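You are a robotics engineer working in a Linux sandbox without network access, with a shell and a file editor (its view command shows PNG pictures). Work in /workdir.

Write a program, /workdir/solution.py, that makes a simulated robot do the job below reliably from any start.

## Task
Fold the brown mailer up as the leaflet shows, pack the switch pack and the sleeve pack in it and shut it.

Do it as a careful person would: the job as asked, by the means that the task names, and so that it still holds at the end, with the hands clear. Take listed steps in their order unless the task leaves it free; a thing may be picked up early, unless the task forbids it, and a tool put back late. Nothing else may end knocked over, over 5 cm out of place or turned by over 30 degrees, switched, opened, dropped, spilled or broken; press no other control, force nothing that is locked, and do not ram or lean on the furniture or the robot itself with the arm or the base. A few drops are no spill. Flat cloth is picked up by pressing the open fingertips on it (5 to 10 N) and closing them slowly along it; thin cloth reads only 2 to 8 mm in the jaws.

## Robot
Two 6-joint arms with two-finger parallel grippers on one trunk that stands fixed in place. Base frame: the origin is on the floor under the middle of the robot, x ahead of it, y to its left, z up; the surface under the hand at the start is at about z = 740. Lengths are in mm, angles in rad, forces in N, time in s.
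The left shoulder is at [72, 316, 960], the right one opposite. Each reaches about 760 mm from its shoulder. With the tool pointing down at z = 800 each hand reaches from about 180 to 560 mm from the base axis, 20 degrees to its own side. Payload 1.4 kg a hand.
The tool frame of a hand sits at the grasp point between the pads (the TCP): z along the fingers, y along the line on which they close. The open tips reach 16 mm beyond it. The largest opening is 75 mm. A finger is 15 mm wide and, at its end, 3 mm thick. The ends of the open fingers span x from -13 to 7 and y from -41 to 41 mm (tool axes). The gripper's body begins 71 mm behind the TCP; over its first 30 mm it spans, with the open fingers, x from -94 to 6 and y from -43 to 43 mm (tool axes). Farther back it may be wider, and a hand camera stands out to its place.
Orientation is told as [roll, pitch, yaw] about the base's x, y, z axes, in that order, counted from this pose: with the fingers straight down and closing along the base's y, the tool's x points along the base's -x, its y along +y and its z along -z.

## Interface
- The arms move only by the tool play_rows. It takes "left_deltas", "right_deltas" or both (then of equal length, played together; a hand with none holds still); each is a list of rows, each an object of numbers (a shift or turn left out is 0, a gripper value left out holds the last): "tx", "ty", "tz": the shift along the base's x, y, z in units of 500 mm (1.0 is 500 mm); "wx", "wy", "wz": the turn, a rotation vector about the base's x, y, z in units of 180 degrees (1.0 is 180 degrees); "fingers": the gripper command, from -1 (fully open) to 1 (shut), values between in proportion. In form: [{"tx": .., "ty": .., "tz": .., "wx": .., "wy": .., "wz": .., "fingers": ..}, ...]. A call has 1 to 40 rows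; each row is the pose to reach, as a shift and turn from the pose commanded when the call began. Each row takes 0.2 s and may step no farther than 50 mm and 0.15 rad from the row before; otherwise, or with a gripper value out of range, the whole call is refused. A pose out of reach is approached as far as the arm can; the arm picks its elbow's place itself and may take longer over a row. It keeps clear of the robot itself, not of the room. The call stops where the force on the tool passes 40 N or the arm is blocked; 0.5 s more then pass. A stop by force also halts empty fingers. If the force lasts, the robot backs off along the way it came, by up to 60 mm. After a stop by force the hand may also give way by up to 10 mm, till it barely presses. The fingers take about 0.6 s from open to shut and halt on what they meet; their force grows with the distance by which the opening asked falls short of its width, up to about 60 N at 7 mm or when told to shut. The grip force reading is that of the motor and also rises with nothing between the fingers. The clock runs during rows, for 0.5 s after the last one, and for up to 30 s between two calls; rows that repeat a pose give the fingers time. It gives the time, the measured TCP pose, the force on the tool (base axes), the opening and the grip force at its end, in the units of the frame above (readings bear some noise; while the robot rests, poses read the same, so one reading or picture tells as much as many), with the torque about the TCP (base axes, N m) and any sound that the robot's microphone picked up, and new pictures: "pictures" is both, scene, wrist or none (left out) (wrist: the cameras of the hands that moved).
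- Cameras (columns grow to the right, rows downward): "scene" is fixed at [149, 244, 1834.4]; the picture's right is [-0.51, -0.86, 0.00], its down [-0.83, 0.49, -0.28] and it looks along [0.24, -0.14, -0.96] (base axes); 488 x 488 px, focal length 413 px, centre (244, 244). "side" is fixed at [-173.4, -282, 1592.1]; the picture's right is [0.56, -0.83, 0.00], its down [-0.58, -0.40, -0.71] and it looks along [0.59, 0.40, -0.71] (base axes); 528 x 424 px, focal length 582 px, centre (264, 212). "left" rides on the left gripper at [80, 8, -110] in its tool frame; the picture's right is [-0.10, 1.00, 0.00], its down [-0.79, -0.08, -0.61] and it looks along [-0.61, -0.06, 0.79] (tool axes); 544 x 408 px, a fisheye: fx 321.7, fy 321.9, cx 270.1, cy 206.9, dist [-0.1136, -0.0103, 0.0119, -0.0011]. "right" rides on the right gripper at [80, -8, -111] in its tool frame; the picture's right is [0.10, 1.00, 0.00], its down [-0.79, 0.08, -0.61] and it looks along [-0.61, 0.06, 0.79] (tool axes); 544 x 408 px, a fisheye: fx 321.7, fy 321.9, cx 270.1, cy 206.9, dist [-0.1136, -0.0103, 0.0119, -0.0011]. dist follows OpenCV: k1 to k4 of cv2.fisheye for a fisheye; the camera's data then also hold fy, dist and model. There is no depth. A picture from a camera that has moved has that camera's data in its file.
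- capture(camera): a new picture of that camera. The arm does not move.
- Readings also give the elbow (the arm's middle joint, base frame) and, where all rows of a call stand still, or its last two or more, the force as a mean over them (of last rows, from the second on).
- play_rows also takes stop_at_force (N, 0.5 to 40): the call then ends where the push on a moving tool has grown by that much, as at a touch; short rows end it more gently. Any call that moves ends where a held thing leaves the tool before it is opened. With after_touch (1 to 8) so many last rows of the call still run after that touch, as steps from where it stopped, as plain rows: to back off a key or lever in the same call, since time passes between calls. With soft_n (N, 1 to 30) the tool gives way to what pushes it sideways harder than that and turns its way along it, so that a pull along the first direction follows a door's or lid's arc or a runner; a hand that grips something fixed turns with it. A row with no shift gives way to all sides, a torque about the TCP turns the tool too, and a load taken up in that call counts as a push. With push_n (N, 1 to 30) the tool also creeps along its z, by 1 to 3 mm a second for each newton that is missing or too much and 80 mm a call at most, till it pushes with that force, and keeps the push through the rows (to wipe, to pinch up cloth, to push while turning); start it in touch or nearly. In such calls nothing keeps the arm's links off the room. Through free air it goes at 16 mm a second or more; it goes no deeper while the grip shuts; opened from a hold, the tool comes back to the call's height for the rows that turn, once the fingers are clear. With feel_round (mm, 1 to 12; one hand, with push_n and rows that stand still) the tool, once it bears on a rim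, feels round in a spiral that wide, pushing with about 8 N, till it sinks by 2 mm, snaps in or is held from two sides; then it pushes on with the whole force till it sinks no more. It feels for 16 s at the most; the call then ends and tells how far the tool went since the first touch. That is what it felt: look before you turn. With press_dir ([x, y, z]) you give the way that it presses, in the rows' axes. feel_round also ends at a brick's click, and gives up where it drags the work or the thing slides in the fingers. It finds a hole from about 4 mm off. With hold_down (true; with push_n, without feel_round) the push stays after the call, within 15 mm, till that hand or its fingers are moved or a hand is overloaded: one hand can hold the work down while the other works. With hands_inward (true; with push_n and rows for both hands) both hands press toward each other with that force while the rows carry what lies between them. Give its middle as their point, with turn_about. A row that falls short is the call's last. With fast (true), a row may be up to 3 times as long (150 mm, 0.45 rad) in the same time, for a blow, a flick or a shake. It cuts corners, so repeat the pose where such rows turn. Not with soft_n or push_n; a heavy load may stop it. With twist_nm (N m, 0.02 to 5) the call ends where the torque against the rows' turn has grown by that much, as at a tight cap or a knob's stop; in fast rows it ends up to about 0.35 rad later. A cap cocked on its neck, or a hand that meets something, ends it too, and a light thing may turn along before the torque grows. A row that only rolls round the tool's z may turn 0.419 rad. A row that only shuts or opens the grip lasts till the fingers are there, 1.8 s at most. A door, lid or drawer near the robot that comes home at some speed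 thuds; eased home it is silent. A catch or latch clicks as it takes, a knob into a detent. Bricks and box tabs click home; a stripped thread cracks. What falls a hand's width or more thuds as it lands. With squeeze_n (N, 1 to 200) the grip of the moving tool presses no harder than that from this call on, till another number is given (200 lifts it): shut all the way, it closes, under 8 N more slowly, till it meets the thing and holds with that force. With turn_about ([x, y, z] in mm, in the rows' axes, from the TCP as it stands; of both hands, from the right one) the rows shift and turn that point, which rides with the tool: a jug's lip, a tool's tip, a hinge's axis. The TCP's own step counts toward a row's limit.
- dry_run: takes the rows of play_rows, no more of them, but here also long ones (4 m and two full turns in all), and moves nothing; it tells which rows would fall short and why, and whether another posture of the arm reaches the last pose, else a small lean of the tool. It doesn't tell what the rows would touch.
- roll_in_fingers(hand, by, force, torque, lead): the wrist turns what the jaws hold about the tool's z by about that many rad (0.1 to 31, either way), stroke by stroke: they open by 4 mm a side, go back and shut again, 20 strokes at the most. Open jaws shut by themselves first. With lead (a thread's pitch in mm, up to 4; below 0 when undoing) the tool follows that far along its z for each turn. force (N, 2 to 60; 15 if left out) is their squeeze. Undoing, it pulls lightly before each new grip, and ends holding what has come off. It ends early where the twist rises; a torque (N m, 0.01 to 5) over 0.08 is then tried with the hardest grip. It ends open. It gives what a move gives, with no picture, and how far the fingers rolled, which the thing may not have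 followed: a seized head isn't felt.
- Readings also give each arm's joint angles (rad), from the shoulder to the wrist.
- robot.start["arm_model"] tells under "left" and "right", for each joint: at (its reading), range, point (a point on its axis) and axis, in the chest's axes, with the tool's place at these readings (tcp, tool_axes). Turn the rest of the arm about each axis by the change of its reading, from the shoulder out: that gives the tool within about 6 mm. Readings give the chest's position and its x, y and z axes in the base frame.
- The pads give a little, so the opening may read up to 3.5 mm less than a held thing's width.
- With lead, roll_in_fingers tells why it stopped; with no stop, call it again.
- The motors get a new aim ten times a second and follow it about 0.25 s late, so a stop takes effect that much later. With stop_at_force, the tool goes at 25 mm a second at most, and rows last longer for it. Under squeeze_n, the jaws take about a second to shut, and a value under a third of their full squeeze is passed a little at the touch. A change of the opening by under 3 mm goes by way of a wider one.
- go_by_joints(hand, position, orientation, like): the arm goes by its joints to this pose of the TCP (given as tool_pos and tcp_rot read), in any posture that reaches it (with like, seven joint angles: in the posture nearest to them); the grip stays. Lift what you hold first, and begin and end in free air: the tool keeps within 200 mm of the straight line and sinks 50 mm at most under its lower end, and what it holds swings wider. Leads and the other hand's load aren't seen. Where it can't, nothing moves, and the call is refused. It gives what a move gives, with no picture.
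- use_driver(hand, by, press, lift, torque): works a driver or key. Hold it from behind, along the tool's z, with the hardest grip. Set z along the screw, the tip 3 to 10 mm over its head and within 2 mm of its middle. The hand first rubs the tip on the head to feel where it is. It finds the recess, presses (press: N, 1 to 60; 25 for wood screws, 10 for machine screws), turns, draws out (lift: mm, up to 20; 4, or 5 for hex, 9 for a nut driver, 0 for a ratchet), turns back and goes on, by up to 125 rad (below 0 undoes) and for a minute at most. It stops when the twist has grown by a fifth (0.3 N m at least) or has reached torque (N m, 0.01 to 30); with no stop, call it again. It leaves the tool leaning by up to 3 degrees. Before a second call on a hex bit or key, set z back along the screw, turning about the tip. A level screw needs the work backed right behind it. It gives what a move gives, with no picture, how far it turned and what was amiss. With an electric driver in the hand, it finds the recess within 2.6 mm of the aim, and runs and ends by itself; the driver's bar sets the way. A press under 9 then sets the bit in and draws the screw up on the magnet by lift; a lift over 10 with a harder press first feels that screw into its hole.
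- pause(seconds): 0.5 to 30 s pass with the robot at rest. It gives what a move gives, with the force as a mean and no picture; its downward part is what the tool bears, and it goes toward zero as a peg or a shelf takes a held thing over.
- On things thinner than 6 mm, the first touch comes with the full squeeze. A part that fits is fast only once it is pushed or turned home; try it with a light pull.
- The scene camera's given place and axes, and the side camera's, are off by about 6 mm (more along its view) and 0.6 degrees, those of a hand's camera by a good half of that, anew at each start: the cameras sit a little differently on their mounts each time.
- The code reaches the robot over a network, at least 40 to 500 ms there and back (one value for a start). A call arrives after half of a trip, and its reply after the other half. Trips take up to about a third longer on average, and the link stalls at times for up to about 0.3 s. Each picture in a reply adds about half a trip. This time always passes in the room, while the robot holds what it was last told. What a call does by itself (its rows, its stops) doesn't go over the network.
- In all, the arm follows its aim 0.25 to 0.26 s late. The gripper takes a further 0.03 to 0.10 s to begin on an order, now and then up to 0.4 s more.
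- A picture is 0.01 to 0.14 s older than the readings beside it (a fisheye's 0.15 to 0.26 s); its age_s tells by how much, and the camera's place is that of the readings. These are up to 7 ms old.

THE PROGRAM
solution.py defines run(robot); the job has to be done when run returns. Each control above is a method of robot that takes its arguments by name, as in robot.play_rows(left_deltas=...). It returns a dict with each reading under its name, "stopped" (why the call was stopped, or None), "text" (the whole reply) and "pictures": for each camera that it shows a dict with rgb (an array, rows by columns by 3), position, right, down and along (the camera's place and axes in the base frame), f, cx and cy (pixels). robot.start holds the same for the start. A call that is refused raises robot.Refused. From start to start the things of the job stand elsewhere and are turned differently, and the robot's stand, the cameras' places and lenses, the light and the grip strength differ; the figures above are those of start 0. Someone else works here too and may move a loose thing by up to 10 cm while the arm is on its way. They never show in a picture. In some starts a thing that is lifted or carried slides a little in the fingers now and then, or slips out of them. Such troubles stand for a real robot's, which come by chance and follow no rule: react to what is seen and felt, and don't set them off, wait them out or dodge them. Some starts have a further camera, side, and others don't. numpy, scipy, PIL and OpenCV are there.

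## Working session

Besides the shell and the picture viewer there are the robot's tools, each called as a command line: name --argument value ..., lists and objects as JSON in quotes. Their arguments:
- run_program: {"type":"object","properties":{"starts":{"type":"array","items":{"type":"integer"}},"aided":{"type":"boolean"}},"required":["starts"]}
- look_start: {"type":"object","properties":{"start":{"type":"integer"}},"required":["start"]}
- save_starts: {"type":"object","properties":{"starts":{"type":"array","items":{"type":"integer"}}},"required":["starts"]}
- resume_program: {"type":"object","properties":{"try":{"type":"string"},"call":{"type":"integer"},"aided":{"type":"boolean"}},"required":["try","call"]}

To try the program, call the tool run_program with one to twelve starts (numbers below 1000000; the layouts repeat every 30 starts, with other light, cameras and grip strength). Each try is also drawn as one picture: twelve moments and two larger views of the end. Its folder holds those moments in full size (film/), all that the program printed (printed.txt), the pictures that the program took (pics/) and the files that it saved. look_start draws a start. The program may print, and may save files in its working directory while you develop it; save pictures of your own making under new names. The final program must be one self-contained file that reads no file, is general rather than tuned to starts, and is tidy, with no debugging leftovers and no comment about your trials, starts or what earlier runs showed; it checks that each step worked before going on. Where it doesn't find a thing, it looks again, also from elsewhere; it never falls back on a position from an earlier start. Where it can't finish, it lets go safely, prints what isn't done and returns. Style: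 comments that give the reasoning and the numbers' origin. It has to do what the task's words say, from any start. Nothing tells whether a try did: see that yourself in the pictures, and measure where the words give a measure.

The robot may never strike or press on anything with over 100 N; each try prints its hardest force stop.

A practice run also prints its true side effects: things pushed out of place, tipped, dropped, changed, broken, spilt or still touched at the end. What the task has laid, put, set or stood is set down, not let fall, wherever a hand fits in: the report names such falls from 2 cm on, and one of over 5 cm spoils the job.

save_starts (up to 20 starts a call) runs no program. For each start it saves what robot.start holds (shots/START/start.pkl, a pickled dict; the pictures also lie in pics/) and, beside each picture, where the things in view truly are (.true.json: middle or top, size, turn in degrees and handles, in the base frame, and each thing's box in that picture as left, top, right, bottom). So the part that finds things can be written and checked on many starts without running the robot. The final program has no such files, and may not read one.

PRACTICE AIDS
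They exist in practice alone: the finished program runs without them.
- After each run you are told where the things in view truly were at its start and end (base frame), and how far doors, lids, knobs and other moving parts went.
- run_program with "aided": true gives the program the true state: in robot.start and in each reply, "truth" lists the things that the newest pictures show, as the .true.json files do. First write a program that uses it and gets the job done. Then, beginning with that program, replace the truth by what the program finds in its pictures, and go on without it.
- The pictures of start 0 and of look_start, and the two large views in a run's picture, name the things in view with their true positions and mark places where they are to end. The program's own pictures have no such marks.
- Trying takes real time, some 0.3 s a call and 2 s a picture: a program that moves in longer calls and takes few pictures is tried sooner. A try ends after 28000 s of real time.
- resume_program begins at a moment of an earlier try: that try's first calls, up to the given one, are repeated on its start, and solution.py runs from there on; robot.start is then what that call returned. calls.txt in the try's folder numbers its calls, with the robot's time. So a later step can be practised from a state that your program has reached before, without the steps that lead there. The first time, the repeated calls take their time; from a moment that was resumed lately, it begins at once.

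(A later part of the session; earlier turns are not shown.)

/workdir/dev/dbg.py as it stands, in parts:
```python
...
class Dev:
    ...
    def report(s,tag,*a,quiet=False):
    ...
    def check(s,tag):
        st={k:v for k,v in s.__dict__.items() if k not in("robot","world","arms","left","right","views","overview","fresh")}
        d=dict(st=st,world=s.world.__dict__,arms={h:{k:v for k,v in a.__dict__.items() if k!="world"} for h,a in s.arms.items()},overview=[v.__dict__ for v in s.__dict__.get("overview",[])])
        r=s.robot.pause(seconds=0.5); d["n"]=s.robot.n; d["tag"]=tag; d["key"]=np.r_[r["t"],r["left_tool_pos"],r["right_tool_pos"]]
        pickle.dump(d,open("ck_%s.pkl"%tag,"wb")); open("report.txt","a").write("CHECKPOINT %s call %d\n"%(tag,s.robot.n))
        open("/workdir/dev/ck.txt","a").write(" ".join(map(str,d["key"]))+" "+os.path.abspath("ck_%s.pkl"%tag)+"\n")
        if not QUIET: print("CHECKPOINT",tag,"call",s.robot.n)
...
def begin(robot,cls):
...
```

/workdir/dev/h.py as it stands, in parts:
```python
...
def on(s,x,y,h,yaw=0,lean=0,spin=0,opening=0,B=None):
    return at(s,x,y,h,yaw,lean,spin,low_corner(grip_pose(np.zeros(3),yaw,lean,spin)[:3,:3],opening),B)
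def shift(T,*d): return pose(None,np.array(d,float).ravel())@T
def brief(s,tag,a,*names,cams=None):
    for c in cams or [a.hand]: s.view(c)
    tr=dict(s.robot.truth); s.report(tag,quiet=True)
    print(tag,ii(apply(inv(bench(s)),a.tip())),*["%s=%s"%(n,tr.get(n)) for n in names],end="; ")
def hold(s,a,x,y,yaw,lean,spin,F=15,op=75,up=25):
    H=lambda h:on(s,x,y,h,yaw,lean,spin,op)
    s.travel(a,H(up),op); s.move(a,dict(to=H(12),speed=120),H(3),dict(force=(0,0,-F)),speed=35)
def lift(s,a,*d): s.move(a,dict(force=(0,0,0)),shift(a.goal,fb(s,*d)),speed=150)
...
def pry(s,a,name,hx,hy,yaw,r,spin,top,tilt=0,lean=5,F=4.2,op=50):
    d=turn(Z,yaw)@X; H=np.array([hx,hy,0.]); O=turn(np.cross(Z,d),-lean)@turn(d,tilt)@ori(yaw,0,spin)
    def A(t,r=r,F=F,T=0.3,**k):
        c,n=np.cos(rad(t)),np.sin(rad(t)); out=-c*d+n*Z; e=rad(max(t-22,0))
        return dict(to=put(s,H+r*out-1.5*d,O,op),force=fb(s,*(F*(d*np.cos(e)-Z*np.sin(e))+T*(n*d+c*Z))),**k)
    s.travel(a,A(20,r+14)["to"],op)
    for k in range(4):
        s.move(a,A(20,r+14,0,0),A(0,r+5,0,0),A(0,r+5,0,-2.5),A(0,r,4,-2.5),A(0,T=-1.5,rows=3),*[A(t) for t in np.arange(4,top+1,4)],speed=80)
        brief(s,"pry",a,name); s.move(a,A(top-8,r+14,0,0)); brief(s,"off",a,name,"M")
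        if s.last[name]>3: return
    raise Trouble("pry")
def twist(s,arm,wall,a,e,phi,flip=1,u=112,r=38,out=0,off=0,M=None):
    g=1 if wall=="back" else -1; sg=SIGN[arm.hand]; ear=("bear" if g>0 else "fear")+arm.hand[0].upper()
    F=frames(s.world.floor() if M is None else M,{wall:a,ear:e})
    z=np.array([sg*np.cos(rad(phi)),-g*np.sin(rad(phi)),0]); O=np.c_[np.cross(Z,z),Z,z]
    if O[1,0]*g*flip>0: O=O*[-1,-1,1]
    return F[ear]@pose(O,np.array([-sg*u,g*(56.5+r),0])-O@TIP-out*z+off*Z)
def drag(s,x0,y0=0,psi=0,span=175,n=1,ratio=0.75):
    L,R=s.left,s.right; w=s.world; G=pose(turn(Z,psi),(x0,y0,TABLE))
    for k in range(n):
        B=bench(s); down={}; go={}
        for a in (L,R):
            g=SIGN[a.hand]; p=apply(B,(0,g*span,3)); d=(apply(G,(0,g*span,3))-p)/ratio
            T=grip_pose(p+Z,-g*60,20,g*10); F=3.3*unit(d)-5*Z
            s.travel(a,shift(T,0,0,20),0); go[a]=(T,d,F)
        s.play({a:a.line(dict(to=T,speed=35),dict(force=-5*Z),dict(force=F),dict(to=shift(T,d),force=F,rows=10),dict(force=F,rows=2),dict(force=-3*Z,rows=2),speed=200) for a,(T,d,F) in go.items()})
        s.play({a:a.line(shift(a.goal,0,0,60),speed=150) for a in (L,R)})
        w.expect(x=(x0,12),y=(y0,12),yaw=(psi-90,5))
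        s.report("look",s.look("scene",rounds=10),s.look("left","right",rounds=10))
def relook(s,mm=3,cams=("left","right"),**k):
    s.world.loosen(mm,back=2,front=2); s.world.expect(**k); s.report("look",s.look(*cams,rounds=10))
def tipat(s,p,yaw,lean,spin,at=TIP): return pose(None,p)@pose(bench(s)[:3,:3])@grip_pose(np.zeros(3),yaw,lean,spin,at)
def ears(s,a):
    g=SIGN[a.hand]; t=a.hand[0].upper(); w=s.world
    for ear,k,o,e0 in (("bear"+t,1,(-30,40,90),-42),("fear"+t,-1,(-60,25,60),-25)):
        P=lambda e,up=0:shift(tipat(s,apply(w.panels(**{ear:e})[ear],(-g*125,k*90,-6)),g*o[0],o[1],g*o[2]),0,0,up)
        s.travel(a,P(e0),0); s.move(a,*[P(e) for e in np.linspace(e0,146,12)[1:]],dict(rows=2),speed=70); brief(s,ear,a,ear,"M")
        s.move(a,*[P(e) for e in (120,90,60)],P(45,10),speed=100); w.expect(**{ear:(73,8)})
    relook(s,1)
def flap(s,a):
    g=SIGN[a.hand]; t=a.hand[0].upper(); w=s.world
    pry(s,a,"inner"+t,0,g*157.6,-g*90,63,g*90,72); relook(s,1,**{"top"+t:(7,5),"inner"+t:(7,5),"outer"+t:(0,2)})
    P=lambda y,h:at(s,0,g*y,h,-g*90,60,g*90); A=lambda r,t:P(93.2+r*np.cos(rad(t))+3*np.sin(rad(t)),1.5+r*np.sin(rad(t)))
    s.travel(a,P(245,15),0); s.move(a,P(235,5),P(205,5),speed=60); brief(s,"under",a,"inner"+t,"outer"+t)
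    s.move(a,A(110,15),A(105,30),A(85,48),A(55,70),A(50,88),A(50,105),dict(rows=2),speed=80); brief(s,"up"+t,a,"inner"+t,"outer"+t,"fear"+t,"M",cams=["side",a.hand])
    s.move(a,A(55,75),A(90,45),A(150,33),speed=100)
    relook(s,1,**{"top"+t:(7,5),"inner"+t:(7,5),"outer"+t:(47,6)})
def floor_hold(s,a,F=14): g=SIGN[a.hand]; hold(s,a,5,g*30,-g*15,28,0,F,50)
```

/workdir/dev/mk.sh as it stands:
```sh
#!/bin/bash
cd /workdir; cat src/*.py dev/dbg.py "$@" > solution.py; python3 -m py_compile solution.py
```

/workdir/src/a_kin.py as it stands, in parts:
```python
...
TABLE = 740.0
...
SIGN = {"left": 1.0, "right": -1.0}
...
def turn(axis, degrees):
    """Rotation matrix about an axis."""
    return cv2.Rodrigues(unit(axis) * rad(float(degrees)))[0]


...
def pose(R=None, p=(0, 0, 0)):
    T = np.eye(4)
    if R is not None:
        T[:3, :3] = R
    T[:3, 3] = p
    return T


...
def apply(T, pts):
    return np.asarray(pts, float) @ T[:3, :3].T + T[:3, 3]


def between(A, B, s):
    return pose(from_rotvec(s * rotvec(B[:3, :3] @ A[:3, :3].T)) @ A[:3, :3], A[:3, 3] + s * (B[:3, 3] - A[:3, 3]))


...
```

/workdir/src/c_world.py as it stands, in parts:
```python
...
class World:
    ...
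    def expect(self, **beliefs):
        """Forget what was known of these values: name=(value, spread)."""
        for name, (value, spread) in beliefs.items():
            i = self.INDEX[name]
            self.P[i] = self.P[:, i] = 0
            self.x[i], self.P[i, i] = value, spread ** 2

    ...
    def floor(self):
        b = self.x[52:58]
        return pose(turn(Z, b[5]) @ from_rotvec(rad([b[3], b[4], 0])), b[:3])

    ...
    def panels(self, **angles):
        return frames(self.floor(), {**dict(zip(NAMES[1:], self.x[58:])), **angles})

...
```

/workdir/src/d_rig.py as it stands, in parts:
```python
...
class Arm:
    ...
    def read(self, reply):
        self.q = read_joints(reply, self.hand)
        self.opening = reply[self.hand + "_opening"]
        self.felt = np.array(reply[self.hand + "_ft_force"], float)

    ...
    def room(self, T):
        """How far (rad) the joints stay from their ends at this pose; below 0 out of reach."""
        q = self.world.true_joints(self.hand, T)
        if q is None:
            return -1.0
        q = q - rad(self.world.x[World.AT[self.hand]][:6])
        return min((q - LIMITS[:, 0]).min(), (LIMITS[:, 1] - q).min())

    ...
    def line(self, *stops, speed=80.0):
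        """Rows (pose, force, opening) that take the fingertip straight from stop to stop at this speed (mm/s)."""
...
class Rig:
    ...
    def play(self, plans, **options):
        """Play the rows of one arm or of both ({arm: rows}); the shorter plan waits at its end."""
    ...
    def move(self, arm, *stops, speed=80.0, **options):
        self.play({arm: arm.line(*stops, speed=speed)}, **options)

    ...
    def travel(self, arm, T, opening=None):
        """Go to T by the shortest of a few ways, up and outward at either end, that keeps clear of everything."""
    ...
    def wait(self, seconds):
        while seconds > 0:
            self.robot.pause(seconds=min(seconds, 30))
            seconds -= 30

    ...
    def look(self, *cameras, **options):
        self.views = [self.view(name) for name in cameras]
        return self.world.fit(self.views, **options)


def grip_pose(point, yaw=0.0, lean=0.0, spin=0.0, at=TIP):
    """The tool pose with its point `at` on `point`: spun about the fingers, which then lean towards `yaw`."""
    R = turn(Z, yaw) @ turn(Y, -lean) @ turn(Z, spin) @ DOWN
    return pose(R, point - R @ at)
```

```bash
cd /workdir; python3 - <<'E'
s=open('dev/h.py').read()
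a=s.index('def ears('); b=s.index('def flap(')
s=s[:a]+'''def ears(s,a,wait=20):
    g=SIGN[a.hand]; t=a.hand[0].upper(); w=s.world
    for ear,k,o0,o1 in (("bear"+t,1,(-85,50,90),(-20,48,35)),("fear"+t,-1,(-75,32,-25),(-75,32,-25))):
        def P(e,u=125,off=6):
            o=np.array(o0)+np.clip((e-20)/80,0,1)*(np.array(o1)-o0)
            return tipat(s,apply(w.panels(**{ear:e})[ear],(-g*u,k*90,-off)),g*o[0],o[1],g*o[2])
        e0=w[ear]; s.travel(a,P(e0,172,26),0); s.move(a,P(e0,127,26),*[P(e) for e in np.linspace(e0,150,12)],dict(rows=2),speed=70); brief(s,ear,a,ear,"M"); s.wait(wait)
        s.move(a,*[P(e) for e in (120,95,70)],P(60,130,20),speed=100); w.expect(**{ear:(80,6)})
    relook(s,1)
def wall(s,a,name,phi,flip,u,es,end,wait=50):
    w=s.world; o=s.left if a is s.right else s.right; ear=name[0]+"ear"+a.hand[0].upper()
    M0=w.floor(); M1=pose(turn(Z,end[2]-90),(*end[:2],M0[2,3]))
    E=lambda t:np.interp(t,(0,45,90,147),es); W=lambda t,**kw:twist(s,a,name,t,E(t),phi,flip,u,M=between(M0,M1,min(t/45,1)),**kw)
    s.travel(a,W(0,out=55),44); s.move(a,W(0),speed=50); brief(s,"in",a,ear,"M")
    s.move(a,dict(open=0,rows=3),dict(rows=2)); print(a.opening)
    lift(s,o,0,SIGN[o.hand]*70,70); t0=0
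    for top in (45,92,150):
        s.move(a,*[dict(to=W(t),force=(0,0,-min(9,2+t/12))) for t in np.linspace(t0,top,7)]); t0=top; brief(s,name+"%d"%top,a,name,"M",cams=["side",o.hand])
    s.wait(wait)
    s.move(a,*[dict(to=W(t),force=(0,0,-(t-80)/8)) for t in np.linspace(t0,92,10)]); s.move(a,dict(open=30,rows=3),W(92,out=50),speed=60)
    w.expect(x=(end[0],10),y=(end[1],10),yaw=(end[2]-90,6),**{name:(86,4),ear:(5,10)})
    s.report("look",s.look("scene",rounds=10),s.look("left","right",rounds=10))
'''+s[b:]
s=s.replace('pry(s,a,"inner"+t,0,g*157.6,-g*90,63,g*90,72); relook(s,1,**{"top"+t:(7,5),"inner"+t:(7,5),"outer"+t:(0,2)})','pry(s,a,"top"+t,0,g*157.6,-g*90,63,g*90,72); relook(s,1,**{"top"+t:(22,5),"inner"+t:(1,2),"outer"+t:(0,2)})')
s=s.replace('{"top"+t:(7,5),"inner"+t:(7,5),"outer"+t:(47,6)}','{"top"+t:(22,5),"inner"+t:(1,2),"outer"+t:(50,6)}')
s=s.replace('s.travel(a,A(20,r+14)["to"],op)','s.travel(a,A(25,r+14)["to"],op)')
open('dev/h.py','w').write(s)
E
cat > dev/e11.py <<'E'
def run(robot):
    s,tag=begin(robot,Setup)
    L,R=s.left,s.right; w=s.world
    if tag=="placed":
        drag(s,405,25,18,ratio=.6); drag(s,400,30,35,ratio=.6)
        hold(s,R,0,-163,90,35,0,18); relook(s,2)
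        pry(s,L,"bearL",82,90,-90,52.3,90,76); relook(s,1,bearL=(40,8))
        wall(s,L,"back",36,1,120,(56,25,0,-23),(405,35,15)); s.check("back"); tag="back"
    if tag=="back":
        drag(s,430,15,18); hold(s,L,0,163,-90,35,0,18); relook(s,2)
        pry(s,R,"fearR",-82,-90,90,52.3,-90,72); relook(s,1,fearR=(38,8))
        wall(s,R,"front",40,-1,112,(42,40,-3,-22),(415,10,8)); s.check("front"); tag="front"
    if tag=="front":
        drag(s,420,10,0)
        hold(s,R,0,-163,90,35,0,14); relook(s,2); ears(s,L)
        hold(s,L,0,163,-90,35,0,14); lift(s,R,0,0,25); ears(s,R); s.check("ears"); tag="ears"
    if tag=="ears":
        flap(s,R); floor_hold(s,R); lift(s,L,0,0,25); flap(s,L); s.check("flaps")
E
bash dev/mk.sh dev/h.py dev/e11.py
```

```text
(no output)
```

resume_program --try "runs/027_start26" --call 43 --aided true

```text
start 26: the program crashed; ended at 125 s after 29 calls; force stops 0; side effects: sm box left back ear is still touched; sm box right inner is still touched; picture: runs/049_start26/film.png
truly, at the start (base frame, mm): brown mailer middle [392.0, 27.0, 742.0], turned -76.0 degrees; switch pack middle [404.0, -317.0, 749.0], turned -107.0 degrees; brown mailer inside top [395.0, 28.0, 743.0], turned -76.0 degrees; sleeve pack middle [565.0, 377.0, 748.0], turned 3.0 degrees; brown mailer right front ear middle [336.0, -105.0, 742.0], turned to -0.0 degrees (shut 90.0, open 0.0); brown mailer right outer wall middle [421.0, -93.0, 742.0], turned to -0.0 degrees (shut 90.0, open 0.0); brown mailer right wall top middle [429.0, -126.0, 742.0], turned to -0.0 degrees (shut 90.0, open 0.0); brown mailer right inner wall middle [437.0, -158.0, 742.0], turned to -0.0 degrees (shut 90.0, open 0.0); brown mailer front wall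 middle [307.0, 7.0, 742.0], turned to -0.0 degrees (shut 90.0, open 0.0); brown mailer right back ear middle [502.0, -64.0, 742.0], turned to -0.0 degrees (shut 90.0, open 0.0); brown mailer back wall middle [476.0, 48.0, 742.0], turned to -0.0 degrees (shut 90.0, open 0.0); brown mailer left front ear middle [281.0, 119.0, 742.0], turned to -0.0 degrees (shut 90.0, open 0.0); brown mailer left inner wall middle [346.0, 213.0, 742.0], turned to -0.0 degrees (shut 90.0, open 0.0); brown mailer left outer wall middle [362.0, 148.0, 742.0], turned to -0.0 degrees (shut 90.0, open 0.0); brown mailer right lid wing middle [584.0, -33.0, 742.0], turned to -0.0 degrees (shut 90.0, open 0.0); brown mailer left wall top middle [354.0, 181.0, 742.0], turned to -0.0 degrees (shut 90.0, open 0.0)
truly, at the end (base frame, mm): brown mailer middle [401.0, 37.0, 742.0], turned -50.0 degrees; switch pack middle [404.0, -317.0, 749.0], turned -107.0 degrees; brown mailer inside top [404.0, 40.0, 743.0], turned -50.0 degrees; sleeve pack middle [565.0, 377.0, 748.0], turned 3.0 degrees; brown mailer right wall top middle [502.0, -84.0, 741.0], turned to -0.8 degrees (shut 90.0, open 0.0); brown mailer left back ear middle [399.0, 172.0, 762.0], turned to 55.2 degrees (shut 90.0, open 0.0); brown mailer right inner wall middle [523.0, -109.0, 741.0], turned to 1.0 degrees (shut 90.0, open 0.0); brown mailer right outer wall middle [480.0, -58.0, 742.0], turned to -0.1 degrees (shut 90.0, open 0.0); brown mailer left lid wing middle [466.0, 229.0, 742.0], turned to 0.1 degrees (shut 90.0, open 0.0); brown mailer right front ear middle [409.0, -106.0, 742.0], turned to 0.1 degrees (shut 90.0, open 0.0); brown mailer right back ear middle [540.0, 4.0, 742.0], turned to 0.2 degrees (shut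 90.0, open 0.0); brown mailer left outer wall middle [321.0, 132.0, 742.0], turned to 0.0 degrees (shut 90.0, open 0.0); brown mailer left wall top middle [299.0, 158.0, 742.0], turned to -0.2 degrees (shut 90.0, open 0.0); brown mailer back wall middle [467.0, 93.0, 742.0], turned to -0.2 degrees (shut 90.0, open 0.0); brown mailer left inner wall middle [278.0, 184.0, 742.0], turned to 0.1 degrees (shut 90.0, open 0.0); brown mailer lid middle [533.0, 148.0, 742.0], turned to 0.2 degrees (shut 90.0, open 0.0)
truly, parts that move: brown mailer right front ear turns from 90 (shut) to 0 (open) degrees: -0 at the start, -0 to 0.1 on the way, 0.1 at the end; brown mailer right outer wall turns from 90 (shut) to 0 (open) degrees: -0 at the start, -0.1 to -0 on the way, -0.1 at the end; brown mailer right wall top turns from 90 (shut) to 0 (open) degrees: -0 at the start, -0.8 to 0.1 on the way, -0.8 at the end; brown mailer right inner wall turns from 90 (shut) to 0 (open) degrees: -0 at the start, -0 to 1 on the way, 1 at the end; brown mailer front wall turns from 90 (shut) to 0 (open) degrees: -0 at the start, -0 to 0.1 on the way, 0.1 at the end; brown mailer right back ear turns from 90 (shut) to 0 (open) degrees: -0 at the start, -0 to 0.2 on the way, 0.2 at the end; brown mailer back wall turns from 90 (shut) to 0 (open) degrees: -0 at the start, -0.2 to -0 on the way, -0.2 at the end; brown mailer left front ear turns from 90 (shut) to 0 (open) degrees: -0 at the start, -0 to -0 on the way, 0 at the end
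resumed /workdir/runs/027_start26/ck_placed.pkl mismatch 0.4
50 t83 look 0.98 0.94 | 403.8 31.3 -67.6  || M=(404, 38, 742, -67, 0)
57 t93 look 0.98 0.93 | 400.5 30.2 -50.2  || M=(400, 37, 742, -50, 0)
61 t101 look 0.85 | 401.1 30.1 -50.2  || M=(400, 37, 742, -50, 0)
pry (86,71,56) bearL=84.9; off (82,91,62) bearL=41.2 M=(401, 37, 742, -50, 0); 68 t116 look 0.81 | 401.1 30.7 -50.4 bearL=41 || M=(401, 37, 742, -50, 0) bearL=41
in (95,107,26) bearL=41.2 M=(401, 37, 742, -50, 0); 2.1
Traceback (most recent call last):
  File "solution.py", line 1087, in run
    wall(s,L,"back",36,1,120,(56,25,0,-23),(405,35,15)); s.check("back"); tag="back"
    ~~~~^^^^^^^^^^^^^^^^^^^^^^^^^^^^^^^^^^^^^^^^^^^^^^^
  File "solution.py", line 1064, in wall
    lift(s,o,0,SIGN[o.hand]*70,70); t0=0
    ~~~~^^^^^^^^^^^^^^^^^^^^^^^^^^
  File "solution.py", line 1014, in lift
    def lift(s,a,*d): s.move(a,dict(force=(0,0,0)),shift(a.goal,fb(s,*d)),speed=150)
                      ~~~~~~^^^^^^^^^^^^^^^^^^^^^^^^^^^^^^^^^^^^^^^^^^^^^^^^^^^^^^^^
  File "solution.py", line 765, in move
    self.play({arm: arm.line(*stops, speed=speed)}, **options)
    ~~~~~~~~~^^^^^^^^^^^^^^^^^^^^^^^^^^^^^^^^^^^^^^^^^^^^^^^^^
  File "solution.py", line 707, in play
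    steps = [{arm: (arm.order(T, force), opening) for arm, plan in plans.items()
                    ~~~~~~~~~^^^^^^^^^^
  File "solution.py", line 638, in order
    raise Trouble(f"the {self.hand} hand can't reach {T[:3, 3].round()}")
<run_path>.Trouble: the right hand can't reach [ 519. -112.  777.]
```

```bash
cd /workdir; cut -c1-230 runs/049*/report.txt
```

```text
50 t83 look 0.98 0.94 | 403.8 31.3 -67.6  || M=(404, 38, 742, -67, 0)
57 t93 look 0.98 0.93 | 400.5 30.2 -50.2  || M=(400, 37, 742, -50, 0)
61 t101 look 0.85 | 401.1 30.1 -50.2  || M=(400, 37, 742, -50, 0)
64 t114 pry  | 401.1 30.1 -50.2  || M=(401, 37, 742, -50, 0) bearL=85
66 t116 off  | 401.1 30.1 -50.2  || M=(401, 37, 742, -50, 0) bearL=41
68 t116 look 0.81 | 401.1 30.7 -50.4 bearL=41 || M=(401, 37, 742, -50, 0) bearL=41
71 t122 in  | 401.1 30.7 -50.4 bearL=41 || M=(401, 37, 742, -50, 0) bearL=41
```

```bash
cd /workdir; python3 - <<'E'
s=open('dev/h.py').read()
s=s.replace("lift(s,o,0,SIGN[o.hand]*70,70); t0=0","off(s,o); watch(s,o); t0=0")
s+='''def off(s,a,d=25): s.move(a,dict(force=(0,0,0)),a.goal@pose(None,-d*Z),speed=150)
def watch(s,a,op=75): g=SIGN[a.hand]; s.travel(a,grip_pose(np.array([s.world["x"]-70,s.world["y"]+g*200,TABLE+150]),-g*65,42,0),op)
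'''
s=s.replace('''        s.play({a:a.line(shift(a.goal,0,0,60),speed=150) for a in (L,R)})''','''        s.play({a:a.line(a.goal@pose(None,-60*Z),speed=150) for a in (L,R)})''')
open('dev/h.py','w').write(s)
E
sed -i 's/lift(s,R,0,0,25)/off(s,R)/; s/lift(s,L,0,0,25)/off(s,L)/' dev/e11.py; echo "QUIET=True" >> dev/e11.py; bash dev/mk.sh dev/h.py dev/e11.py
```

```text
(no output)
```

resume_program --try "runs/027_start26" --call 43 --aided true

```text
start 26: the program crashed; ended at 125 s after 29 calls; force stops 0; side effects: sm box left back ear is still touched; sm box right roll is still touched; sm box right inner is still touched; picture: runs/050_start26/film.png
truly, at the start (base frame, mm): brown mailer middle [392.0, 27.0, 742.0], turned -76.0 degrees; switch pack middle [404.0, -317.0, 749.0], turned -107.0 degrees; brown mailer inside top [395.0, 28.0, 743.0], turned -76.0 degrees; sleeve pack middle [565.0, 377.0, 748.0], turned 3.0 degrees; brown mailer right front ear middle [336.0, -105.0, 742.0], turned to -0.0 degrees (shut 90.0, open 0.0); brown mailer right outer wall middle [421.0, -93.0, 742.0], turned to -0.0 degrees (shut 90.0, open 0.0); brown mailer right wall top middle [429.0, -126.0, 742.0], turned to -0.0 degrees (shut 90.0, open 0.0); brown mailer right inner wall middle [437.0, -158.0, 742.0], turned to -0.0 degrees (shut 90.0, open 0.0); brown mailer front wall middle [307.0, 7.0, 742.0], turned to -0.0 degrees (shut 90.0, open 0.0); brown mailer right back ear middle [502.0, -64.0, 742.0], turned to -0.0 degrees (shut 90.0, open 0.0); brown mailer back wall middle [476.0, 48.0, 742.0], turned to -0.0 degrees (shut 90.0, open 0.0); brown mailer left front ear middle [281.0, 119.0, 742.0], turned to -0.0 degrees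 (shut 90.0, open 0.0); brown mailer left inner wall middle [346.0, 213.0, 742.0], turned to -0.0 degrees (shut 90.0, open 0.0); brown mailer left outer wall middle [362.0, 148.0, 742.0], turned to -0.0 degrees (shut 90.0, open 0.0); brown mailer right lid wing middle [584.0, -33.0, 742.0], turned to -0.0 degrees (shut 90.0, open 0.0); brown mailer left wall top middle [354.0, 181.0, 742.0], turned to -0.0 degrees (shut 90.0, open 0.0)
truly, at the end (base frame, mm): brown mailer middle [403.0, 38.0, 742.0], turned -50.0 degrees; switch pack middle [404.0, -317.0, 749.0], turned -107.0 degrees; brown mailer inside top [406.0, 40.0, 743.0], turned -50.0 degrees; sleeve pack middle [565.0, 377.0, 748.0], turned 3.0 degrees; brown mailer right wall top middle [504.0, -84.0, 741.0], turned to -0.5 degrees (shut 90.0, open 0.0); brown mailer left back ear middle [402.0, 172.0, 762.0], turned to 55.6 degrees (shut 90.0, open 0.0); brown mailer right inner wall middle [525.0, -109.0, 741.0], turned to 0.7 degrees (shut 90.0, open 0.0); brown mailer right outer wall middle [482.0, -58.0, 742.0], turned to -0.0 degrees (shut 90.0, open 0.0); brown mailer left lid wing middle [469.0, 229.0, 742.0], turned to 0.0 degrees (shut 90.0, open 0.0); brown mailer right front ear middle [411.0, -106.0, 742.0], turned to 0.0 degrees (shut 90.0, open 0.0); brown mailer right back ear middle [542.0, 4.0, 742.0], turned to 0.2 degrees (shut 90.0, open 0.0); brown mailer left outer wall middle [324.0, 133.0, 742.0], turned to 0.0 degrees (shut 90.0, open 0.0); brown mailer left wall top middle [302.0, 159.0, 742.0], turned to -0.2 degrees (shut 90.0, open 0.0); brown mailer back wall middle [470.0, 93.0, 742.0], turned to -0.1 degrees (shut 90.0, open 0.0); brown mailer left inner wall middle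 [281.0, 185.0, 742.0], turned to 0.2 degrees (shut 90.0, open 0.0); brown mailer lid middle [536.0, 148.0, 741.0], turned to 0.0 degrees (shut 90.0, open 0.0)
truly, parts that move: brown mailer right front ear turns from 90 (shut) to 0 (open) degrees: -0 at the start, -0 to -0 on the way, 0 at the end; brown mailer right outer wall turns from 90 (shut) to 0 (open) degrees: -0 at the start, -0.1 to -0 on the way, -0 at the end; brown mailer right wall top turns from 90 (shut) to 0 (open) degrees: -0 at the start, -0.5 to 0.1 on the way, -0.5 at the end; brown mailer right inner wall turns from 90 (shut) to 0 (open) degrees: -0 at the start, -0 to 0.7 on the way, 0.7 at the end; brown mailer front wall turns from 90 (shut) to 0 (open) degrees: -0 at the start, -0 to 0.1 on the way, 0.1 at the end; brown mailer right back ear turns from 90 (shut) to 0 (open) degrees: -0 at the start, -0 to 0.2 on the way, 0.2 at the end; brown mailer back wall turns from 90 (shut) to 0 (open) degrees: -0 at the start, -0.1 to -0 on the way, -0.1 at the end; brown mailer left front ear turns from 90 (shut) to 0 (open) degrees: -0 at the start, -0 to -0 on the way, 0 at the end
resumed /workdir/runs/027_start26/ck_placed.pkl mismatch 0.4
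pry (86,71,56) bearL=83.9; off (82,92,60) bearL=41.0 M=(403, 38, 742, -50, 0); in (95,107,26) bearL=41.0 M=(403, 38, 742, -50, 0); 2.1
Traceback (most recent call last):
  File "solution.py", line 1089, in run
    wall(s,L,"back",36,1,120,(56,25,0,-23),(405,35,15)); s.check("back"); tag="back"
    ~~~~^^^^^^^^^^^^^^^^^^^^^^^^^^^^^^^^^^^^^^^^^^^^^^^
  File "solution.py", line 1064, in wall
    off(s,o); watch(s,o); t0=0
    ~~~^^^^^
  File "solution.py", line 1080, in off
    def off(s,a,d=25): s.move(a,dict(force=(0,0,0)),a.goal@pose(None,-d*Z),speed=150)
                       ~~~~~~^^^^^^^^^^^^^^^^^^^^^^^^^^^^^^^^^^^^^^^^^^^^^^^^^^^^^^^^
  File "solution.py", line 765, in move
    self.play({arm: arm.line(*stops, speed=speed)}, **options)
    ~~~~~~~~~^^^^^^^^^^^^^^^^^^^^^^^^^^^^^^^^^^^^^^^^^^^^^^^^^
  File "solution.py", line 707, in play
    steps = [{arm: (arm.order(T, force), opening) for arm, plan in plans.items()
                    ~~~~~~~~~^^^^^^^^^^
  File "solution.py", line 638, in order
    raise Trouble(f"the {self.hand} hand can't reach {T[:3, 3].round()}")
<run_path>.Trouble: the right hand can't reach [ 519. -109.  780.]
```

```bash
cd /workdir; tail -n +8 runs/050*/report.txt | sed -E 's/ [a-zA-Z]+=-?[0-2]\.[0-9]//g' | cut -c1-230 
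```

```text
(no output)
```

```bash
cd /workdir; python3 - <<'E'
s=open('dev/h.py').read()
s+='''def flap_hold(s,a,F=15):
    g=SIGN[a.hand]
    yaw=max((90,70,50,30),key=lambda y:min(a.room(on(s,0,g*163,0,-g*y,35,0,75)),0.3))
    hold(s,a,0,g*163,-g*yaw,35,0,F)
'''
open('dev/h.py','w').write(s)
s=open('dev/e11.py').read()
import re
s=re.sub(r"hold\(s,([LR]),0,-?163,-?90,35,0,(\d+)\)",r"flap_hold(s,\1,\2)",s)
open('dev/e11.py','w').write(s)
E
bash dev/mk.sh dev/h.py dev/e11.py; cat > dev/r.sh <<'E'
#!/bin/bash
tail -n ${2:-30} /workdir/runs/$1*/report.txt | sed -E 's/ [a-zA-Z]+=-?[0-2]\.[0-9]//g; s/fear/f/g; s/bear/b/g; s/outer/o/g; s/inner/i/g; s/ top/ t/g; s/wing/w/g; s/, /,/g' | cut -c1-230
E
```

```text
(no output)
```

resume_program --try "runs/027_start26" --call 43 --aided true

```text
start 26: the program crashed; ended at 254 s after 76 calls; force stops 0; side effects: sm box left back ear is still touched; sm box left side is still touched; picture: runs/051_start26/film.png
truly, at the start (base frame, mm): brown mailer middle [392.0, 27.0, 742.0], turned -76.0 degrees; switch pack middle [404.0, -317.0, 749.0], turned -107.0 degrees; brown mailer inside top [395.0, 28.0, 743.0], turned -76.0 degrees; sleeve pack middle [565.0, 377.0, 748.0], turned 3.0 degrees; brown mailer right front ear middle [336.0, -105.0, 742.0], turned to -0.0 degrees (shut 90.0, open 0.0); brown mailer right outer wall middle [421.0, -93.0, 742.0], turned to -0.0 degrees (shut 90.0, open 0.0); brown mailer right wall top middle [429.0, -126.0, 742.0], turned to -0.0 degrees (shut 90.0, open 0.0); brown mailer right inner wall middle [437.0, -158.0, 742.0], turned to -0.0 degrees (shut 90.0, open 0.0); brown mailer front wall middle [307.0, 7.0, 742.0], turned to -0.0 degrees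 (shut 90.0, open 0.0); brown mailer right back ear middle [502.0, -64.0, 742.0], turned to -0.0 degrees (shut 90.0, open 0.0); brown mailer back wall middle [476.0, 48.0, 742.0], turned to -0.0 degrees (shut 90.0, open 0.0); brown mailer left front ear middle [281.0, 119.0, 742.0], turned to -0.0 degrees (shut 90.0, open 0.0); brown mailer left inner wall middle [346.0, 213.0, 742.0], turned to -0.0 degrees (shut 90.0, open 0.0); brown mailer left outer wall middle [362.0, 148.0, 742.0], turned to -0.0 degrees (shut 90.0, open 0.0); brown mailer right lid wing middle [584.0, -33.0, 742.0], turned to -0.0 degrees (shut 90.0, open 0.0); brown mailer left wall top middle [354.0, 181.0, 742.0], turned to -0.0 degrees (shut 90.0, open 0.0)
truly, at the end (base frame, mm): brown mailer middle [401.0, 37.0, 742.0], turned -49.0 degrees; switch pack middle [404.0, -317.0, 749.0], turned -107.0 degrees; brown mailer inside top [404.0, 40.0, 743.0], turned -49.0 degrees; sleeve pack middle [565.0, 377.0, 748.0], turned 3.0 degrees; brown mailer left back ear middle [391.0, 180.0, 741.0], turned to 0.1 degrees (shut 90.0, open 0.0); brown mailer left outer wall middle [321.0, 131.0, 741.0], turned to 0.0 degrees (shut 90.0, open 0.0); brown mailer left wall top middle [299.0, 157.0, 741.0], turned to 0.6 degrees (shut 90.0, open 0.0); brown mailer right front ear middle [411.0, -106.0, 742.0], turned to 0.2 degrees (shut 90.0, open 0.0); brown mailer left lid wing middle [465.0, 229.0, 742.0], turned to 0.4 degrees (shut 90.0, open 0.0); brown mailer left inner wall middle [277.0, 182.0, 742.0], turned to 0.1 degrees (shut 90.0, open 0.0); brown mailer front wall middle [336.0, -19.0, 742.0], turned to 0.1 degrees (shut 90.0, open 0.0); brown mailer back wall middle [467.0, 94.0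, 742.0], turned to -0.0 degrees (shut 90.0, open 0.0); brown mailer right outer wall middle [482.0, -57.0, 742.0], turned to -0.0 degrees (shut 90.0, open 0.0); brown mailer right wall top middle [504.0, -83.0, 742.0], turned to -0.1 degrees (shut 90.0, open 0.0); brown mailer lid middle [532.0, 150.0, 742.0], turned to 0.1 degrees (shut 90.0, open 0.0); brown mailer left front ear middle [262.0, 69.0, 742.0], turned to 0.0 degrees (shut 90.0, open 0.0)
truly, parts that move: brown mailer right front ear turns from 90 (shut) to 0 (open) degrees: -0 at the start, -0 to 0.5 on the way, 0.2 at the end; brown mailer right outer wall turns from 90 (shut) to 0 (open) degrees: -0 at the start, -0 to -0 on the way, -0 at the end; brown mailer right wall top turns from 90 (shut) to 0 (open) degrees: -0 at the start, -0.2 to 0.1 on the way, -0.1 at the end; brown mailer right inner wall turns from 90 (shut) to 0 (open) degrees: -0 at the start, -0 to 0.3 on the way, 0.1 at the end; brown mailer front wall turns from 90 (shut) to 0 (open) degrees: -0 at the start, -0 to 0.1 on the way, 0.1 at the end; brown mailer right back ear turns from 90 (shut) to 0 (open) degrees: -0 at the start, -0 to 0.2 on the way, 0.1 at the end; brown mailer back wall turns from 90 (shut) to 0 (open) degrees: -0 at the start, -0 to -0 on the way, -0 at the end; brown mailer left front ear turns from 90 (shut) to 0 (open) degrees: -0 at the start, -0 to -0 on the way, 0 at the end
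resumed /workdir/runs/027_start26/ck_placed.pkl mismatch 0.4
pry (87,62,51) bearL=10.6; off (83,90,63) bearL=10.6 M=(402, 38, 742, -50, 0); in (95,107,27) bearL=8.2 M=(402, 38, 742, -50, 0); 0.2
back45 (127,87,16) back=0.0 M=(402, 38, 742, -50, 0); back92 (95,115,8) back=-0.0 M=(401, 37, 742, -49, 0); back150 (72,115,8) back=-0.0 M=(401, 37, 742, -49, 0); pry (-81,-66,48) fearR=0.5; off (-83,-95,60) fearR=0.5 M=(401, 37, 742, -49, 0); pry (-81,-66,47) fearR=0.5; off (-84,-95,59) fearR=0.5 M=(401, 37, 742, -49, 0); pry (-81,-66,47) fearR=0.4; off (-82,-94,60) fearR=0.4 M=(401, 37, 742, -49, 0); pry (-81,-66,48) fearR=0.2; off (-85,-95,60) fearR=0.2 M=(401, 37, 742, -49, 0); Traceback (most recent call last):
  File "<frozen runpy>", line 203, in _run_module_as_main
  File "<frozen runpy>", line 88, in _run_code
  File "solution.py", line 1096, in run
    pry(s,R,"fearR",-82,-90,90,52.3,-90,72); relook(s,1,fearR=(38,8))
    ~~~^^^^^^^^^^^^^^^^^^^^^^^^^^^^^^^^^^^^
  File "solution.py", line 1027, in pry
    raise Trouble("pry")
<run_path>.Trouble: pry
```

```bash
bash /workdir/dev/r.sh 051 36
```

```text
50 t83 look 0.99 0.97 | 404.6 31.1 -67.6  || M=(404,38,742,-67,0)
57 t93 look 0.98 0.95 | 402.0 30.7 -50.0  || M=(401,38,742,-50,0)
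61 t100 look 0.90 | 402.3 30.6 -50.0  || M=(401,38,742,-50,0)
64 t113 pry  | 402.3 30.6 -50.0  || M=(402,38,742,-50,0) bL=11
66 t115 off  | 402.3 30.6 -50.0  || M=(402,38,742,-50,0) bL=11
68 t115 look 0.89 | 402.1 31.3 -50.1 bL=11 || M=(402,38,742,-50,0) bL=11
71 t120 in  | 402.1 31.3 -50.1 bL=11 || M=(402,38,742,-50,0) bL=8
77 t130 back45  | 402.1 31.3 -50.1 bL=11 || M=(402,38,742,-50,0) bL=8
80 t133 back92  | 402.1 31.3 -50.1 bL=11 || M=(401,37,742,-49,0)
83 t137 back150  | 402.1 31.3 -50.1 bL=11 || M=(401,37,742,-49,0)
90 t196 look 0.16 0.10 | 403.8 31.9 -69.0 back=87 bL=4 || M=(401,37,742,-49,0) bL=6
CHECKPOINT back call 91
98 t211 look 0.11 0.05 | 423.6 23.0 -74.6 back=87 bL=5 || M=(401,37,742,-49,0) bL=6
102 t218 look 0.11 | 424.1 22.9 -73.9 back=87 bL=5 || M=(401,37,742,-49,0)
105 t227 pry  | 424.1 22.9 -73.9 back=87 bL=5 || M=(401,37,742,-49,0)
107 t229 off  | 424.1 22.9 -73.9 back=87 bL=5 || M=(401,37,742,-49,0)
109 t235 pry  | 424.1 22.9 -73.9 back=87 bL=5 || M=(401,37,742,-49,0)
111 t237 off  | 424.1 22.9 -73.9 back=87 bL=5 || M=(401,37,742,-49,0)
113 t243 pry  | 424.1 22.9 -73.9 back=87 bL=5 || M=(401,37,742,-49,0)
115 t245 off  | 424.1 22.9 -73.9 back=87 bL=5 || M=(401,37,742,-49,0)
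117 t251 pry  | 424.1 22.9 -73.9 back=87 bL=5 || M=(401,37,742,-49,0)
119 t253 off  | 424.1 22.9 -73.9 back=87 bL=5 || M=(401,37,742,-49,0)
```

```bash
cd /workdir; python3 - <<'E'
s=open('dev/h.py').read()
s=s.replace("if s.last[name]>3: return","if s.last[name]>(30 if 'ear' in name else 8): return")
s=s.replace("dict(rows=2)); print(a.opening)\n","dict(rows=2)); print(a.opening); assert a.opening>1\n")
s=s.replace('s.report("look",s.look(*cams,rounds=10))','sh=s.look(*cams,rounds=10); s.report("look",sh); assert sh>0.45')
s=s.replace("s.wait(wait)\n    s.move(a,*[dict(to=W(t)","assert a.opening>1; s.wait(wait)\n    s.move(a,*[dict(to=W(t)")
open('dev/h.py','w').write(s)
E
bash dev/mk.sh dev/h.py dev/e11.py
```

```text
(no output)
```

resume_program --try "runs/027_start26" --call 43 --aided true

```text
start 26: the program crashed; ended at 257 s after 82 calls; force stops 0; side effects: sm box right front ear is still touched; picture: runs/052_start26/film.png
truly, at the start (base frame, mm): brown mailer middle [392.0, 27.0, 742.0], turned -76.0 degrees; switch pack middle [404.0, -317.0, 749.0], turned -107.0 degrees; brown mailer inside top [395.0, 28.0, 743.0], turned -76.0 degrees; sleeve pack middle [565.0, 377.0, 748.0], turned 3.0 degrees; brown mailer right front ear middle [336.0, -105.0, 742.0], turned to -0.0 degrees (shut 90.0, open 0.0); brown mailer right outer wall middle [421.0, -93.0, 742.0], turned to -0.0 degrees (shut 90.0, open 0.0); brown mailer right wall top middle [429.0, -126.0, 742.0], turned to -0.0 degrees (shut 90.0, open 0.0); brown mailer right inner wall middle [437.0, -158.0, 742.0], turned to -0.0 degrees (shut 90.0, open 0.0); brown mailer front wall middle [307.0, 7.0, 742.0], turned to -0.0 degrees (shut 90.0, open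 0.0); brown mailer right back ear middle [502.0, -64.0, 742.0], turned to -0.0 degrees (shut 90.0, open 0.0); brown mailer back wall middle [476.0, 48.0, 742.0], turned to -0.0 degrees (shut 90.0, open 0.0); brown mailer left front ear middle [281.0, 119.0, 742.0], turned to -0.0 degrees (shut 90.0, open 0.0); brown mailer left inner wall middle [346.0, 213.0, 742.0], turned to -0.0 degrees (shut 90.0, open 0.0); brown mailer left outer wall middle [362.0, 148.0, 742.0], turned to -0.0 degrees (shut 90.0, open 0.0); brown mailer right lid wing middle [584.0, -33.0, 742.0], turned to -0.0 degrees (shut 90.0, open 0.0); brown mailer left wall top middle [354.0, 181.0, 742.0], turned to -0.0 degrees (shut 90.0, open 0.0)
truly, at the end (base frame, mm): brown mailer middle [428.0, 21.0, 742.0], turned -82.0 degrees; switch pack middle [404.0, -317.0, 749.0], turned -107.0 degrees; brown mailer inside top [432.0, 21.0, 743.0], turned -82.0 degrees; sleeve pack middle [565.0, 377.0, 748.0], turned 3.0 degrees; brown mailer right front ear middle [385.0, -101.0, 771.0], turned to -3.7 degrees (shut 90.0, open 0.0); brown mailer right outer wall middle [444.0, -102.0, 741.0], turned to 0.1 degrees (shut 90.0, open 0.0); brown mailer right wall top middle [449.0, -135.0, 742.0], turned to -0.0 degrees (shut 90.0, open 0.0); brown mailer right inner wall middle [454.0, -168.0, 742.0], turned to 0.1 degrees (shut 90.0, open 0.0); brown mailer right back ear middle [508.0, -84.0, 770.0], turned to -8.0 degrees (shut 90.0, open 0.0); brown mailer front wall middle [371.0, 13.0, 772.0], turned to 88.7 degrees (shut 90.0, open 0.0); brown mailer right lid wing middle [518.0, -72.0, 856.0], turned to 0.9 degrees (shut 90.0, open 0.0); brown mailer left front ear middle [356.0, 127.0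, 771.0], turned to 1.1 degrees (shut 90.0, open 0.0); brown mailer left inner wall middle [402.0, 210.0, 742.0], turned to 0.9 degrees (shut 90.0, open 0.0); brown mailer left lid wing middle [496.0, 135.0, 856.0], turned to -16.5 degrees (shut 90.0, open 0.0); brown mailer left wall top middle [406.0, 177.0, 742.0], turned to -1.0 degrees (shut 90.0, open 0.0); brown mailer back wall middle [489.0, 29.0, 772.0], turned to 79.8 degrees (shut 90.0, open 0.0)
truly, parts that move: brown mailer right front ear turns from 90 (shut) to 0 (open) degrees: -0 at the start, -3.7 to 77.8 on the way, -3.7 at the end; brown mailer right outer wall turns from 90 (shut) to 0 (open) degrees: -0 at the start, -0.1 to 1.1 on the way, 0.1 at the end; brown mailer right wall top turns from 90 (shut) to 0 (open) degrees: -0 at the start, -0.1 to 0.1 on the way, -0 at the end; brown mailer right inner wall turns from 90 (shut) to 0 (open) degrees: -0 at the start, -0 to 0.2 on the way, 0.1 at the end; brown mailer front wall turns from 90 (shut) to 0 (open) degrees: -0 at the start, -0 to 88.7 on the way, 88.7 at the end; brown mailer right back ear turns from 90 (shut) to 0 (open) degrees: -0 at the start, -8.1 to 1.4 on the way, -8 at the end; brown mailer back wall turns from 90 (shut) to 0 (open) degrees: -0 at the start, -0.1 to 144.5 on the way, 79.8 at the end; brown mailer left front ear turns from 90 (shut) to 0 (open) degrees: -0 at the start, -0 to 1.8 on the way, 1.1 at the end
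resumed /workdir/runs/027_start26/ck_placed.pkl mismatch 0.4
pry (87,62,51) bearL=10.5; off (83,89,63) bearL=10.5 M=(401, 37, 742, -50, 0); pry (87,70,48) bearL=86.3; off (84,93,63) bearL=42.5 M=(401, 37, 742, -50, 0); in (94,107,26) bearL=42.5 M=(401, 37, 742, -50, 0); 2.0
back45 (104,86,35) back=38.0 M=(384, 35, 741, -73, 0); back92 (88,95,40) back=84.6 M=(383, 36, 743, -74, 1); back150 (65,95,32) back=143.1 M=(377, 32, 741, -82, 0); pry (-83,-76,48) fearR=77.8; off (-80,-94,61) fearR=37.9 M=(437, 16, 742, -70, 0); in (-97,-111,23) fearR=37.9 M=(437, 16, 742, -70, 0); 1.8
front45 (-98,-89,37) front=40.3 M=(428, 21, 741, -81, 0); front92 (-91,-97,34) front=88.7 M=(428, 21, 742, -82, 0); Traceback (most recent call last):
  File "<frozen runpy>", line 203, in _run_module_as_main
  File "<frozen runpy>", line 88, in _run_code
  File "solution.py", line 1097, in run
    wall(s,R,"front",40,-1,112,(42,40,-3,-22),(415,10,8)); s.check("front"); tag="front"
    ~~~~^^^^^^^^^^^^^^^^^^^^^^^^^^^^^^^^^^^^^^^^^^^^^^^^^
  File "solution.py", line 1066, in wall
    s.move(a,*[dict(to=W(t),force=(0,0,-min(9,2+t/12))) for t in np.linspace(t0,top,7)]); t0=top; brief(s,name+"%d"%top,a,name,"M",cams=["side",o.hand])
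    ~~~~~~^^^^^^^^^^^^^^^^^^^^^^^^^^^^^^^^^^^^^^^^^^^^^^^^^^^^^^^^^^^^^^^^^^^^^^^^^^^^^^
  File "solution.py", line 765, in move
    self.play({arm: arm.line(*stops, speed=speed)}, **options)
    ~~~~~~~~~^^^^^^^^^^^^^^^^^^^^^^^^^^^^^^^^^^^^^^^^^^^^^^^^^
  File "solution.py", line 707, in play
    steps = [{arm: (arm.order(T, force), opening) for arm, plan in plans.items()
                    ~~~~~~~~~^^^^^^^^^^
  File "solution.py", line 651, in order
    raise Trouble(f"the {self.hand} arm can't take the posture {q.round(2)} for {T[:3, 3].round()}")
<run_path>.Trouble: the right arm can't take the posture [0.1 1.1 1.6 1.  0.9 2.2] for [ 406. -115.  781.]
```

```bash
bash /workdir/dev/r.sh 052 36
```

```text
50 t83 look 0.99 0.96 | 403.8 31.2 -67.7  || M=(404,38,742,-67,0)
57 t93 look 0.98 0.94 | 401.1 29.9 -50.3  || M=(401,37,742,-50,0)
61 t100 look 0.89 | 401.5 29.7 -50.3  || M=(401,37,742,-50,0)
64 t113 pry  | 401.5 29.7 -50.3  || M=(401,37,742,-50,0) bL=10
66 t115 off  | 401.5 29.7 -50.3  || M=(401,37,742,-50,0) bL=10
68 t122 pry  | 401.5 29.7 -50.3  || M=(401,37,743,-50,1) bL=86
70 t123 off  | 401.5 29.7 -50.3  || M=(401,37,742,-50,0) bL=42
72 t123 look 0.83 | 401.4 31.2 -50.5 bL=43 || M=(401,37,742,-50,0) bL=42
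75 t130 in  | 401.4 31.2 -50.5 bL=43 || M=(401,37,742,-50,0) bL=42
81 t140 back45  | 401.4 31.2 -50.5 bL=43 || M=(384,35,741,-73,0) back=38 bL=25 lid=-3.2 wL=-3.9
84 t143 back92  | 401.4 31.2 -50.5 bL=43 || M=(383,36,743,-74,1) back=85 lid=-9 wL=-15
87 t147 back150  | 401.4 31.2 -50.5 bL=43 || M=(377,32,741,-82,0) back=143 bL=-16 lid=-9 wL=-30
94 t206 look 0.89 0.70 | 396.6 36.8 -81.4 back=82 bL=7 || M=(396,43,742,-81,0) back=83 bL=5 wL=-17
CHECKPOINT back call 95
102 t219 look 0.60 0.82 | 437.8 9.4 -70.7 back=82 bL=7 || M=(437,16,742,-70,0) bL=5 bR=-8 wL=-17
106 t225 look 0.82 | 438.1 9.3 -70.7 back=80 bL=7 || M=(437,16,742,-70,0) bL=5 bR=-8 wL=-17
109 t235 pry  | 438.1 9.3 -70.7 back=80 bL=7 || M=(437,16,742,-70,0) bL=5 bR=-8 fR=78 wL=-17
111 t236 off  | 438.1 9.3 -70.7 back=80 bL=7 || M=(437,16,742,-70,0) bL=5 bR=-8 fR=38 wL=-17
113 t236 look 0.82 | 438.2 9.2 -70.7 back=79 fR=38 bL=7 || M=(437,16,742,-70,0) bL=5 bR=-8 fR=38 wL=-17
116 t244 in  | 438.2 9.2 -70.7 back=79 fR=38 bL=7 || M=(437,16,742,-70,0) bL=5 bR=-8 fR=38 wL=-17
122 t253 front45  | 438.2 9.2 -70.7 back=79 fR=38 bL=7 || M=(428,21,741,-81,0) back=80 bR=-8 fR=40 front=40 wL=-16
125 t256 front92  | 438.2 9.2 -70.7 back=79 fR=38 bL=7 || M=(428,21,742,-82,0) back=80 bR=-8 fR=-3.7 front=89 wL=-16
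```

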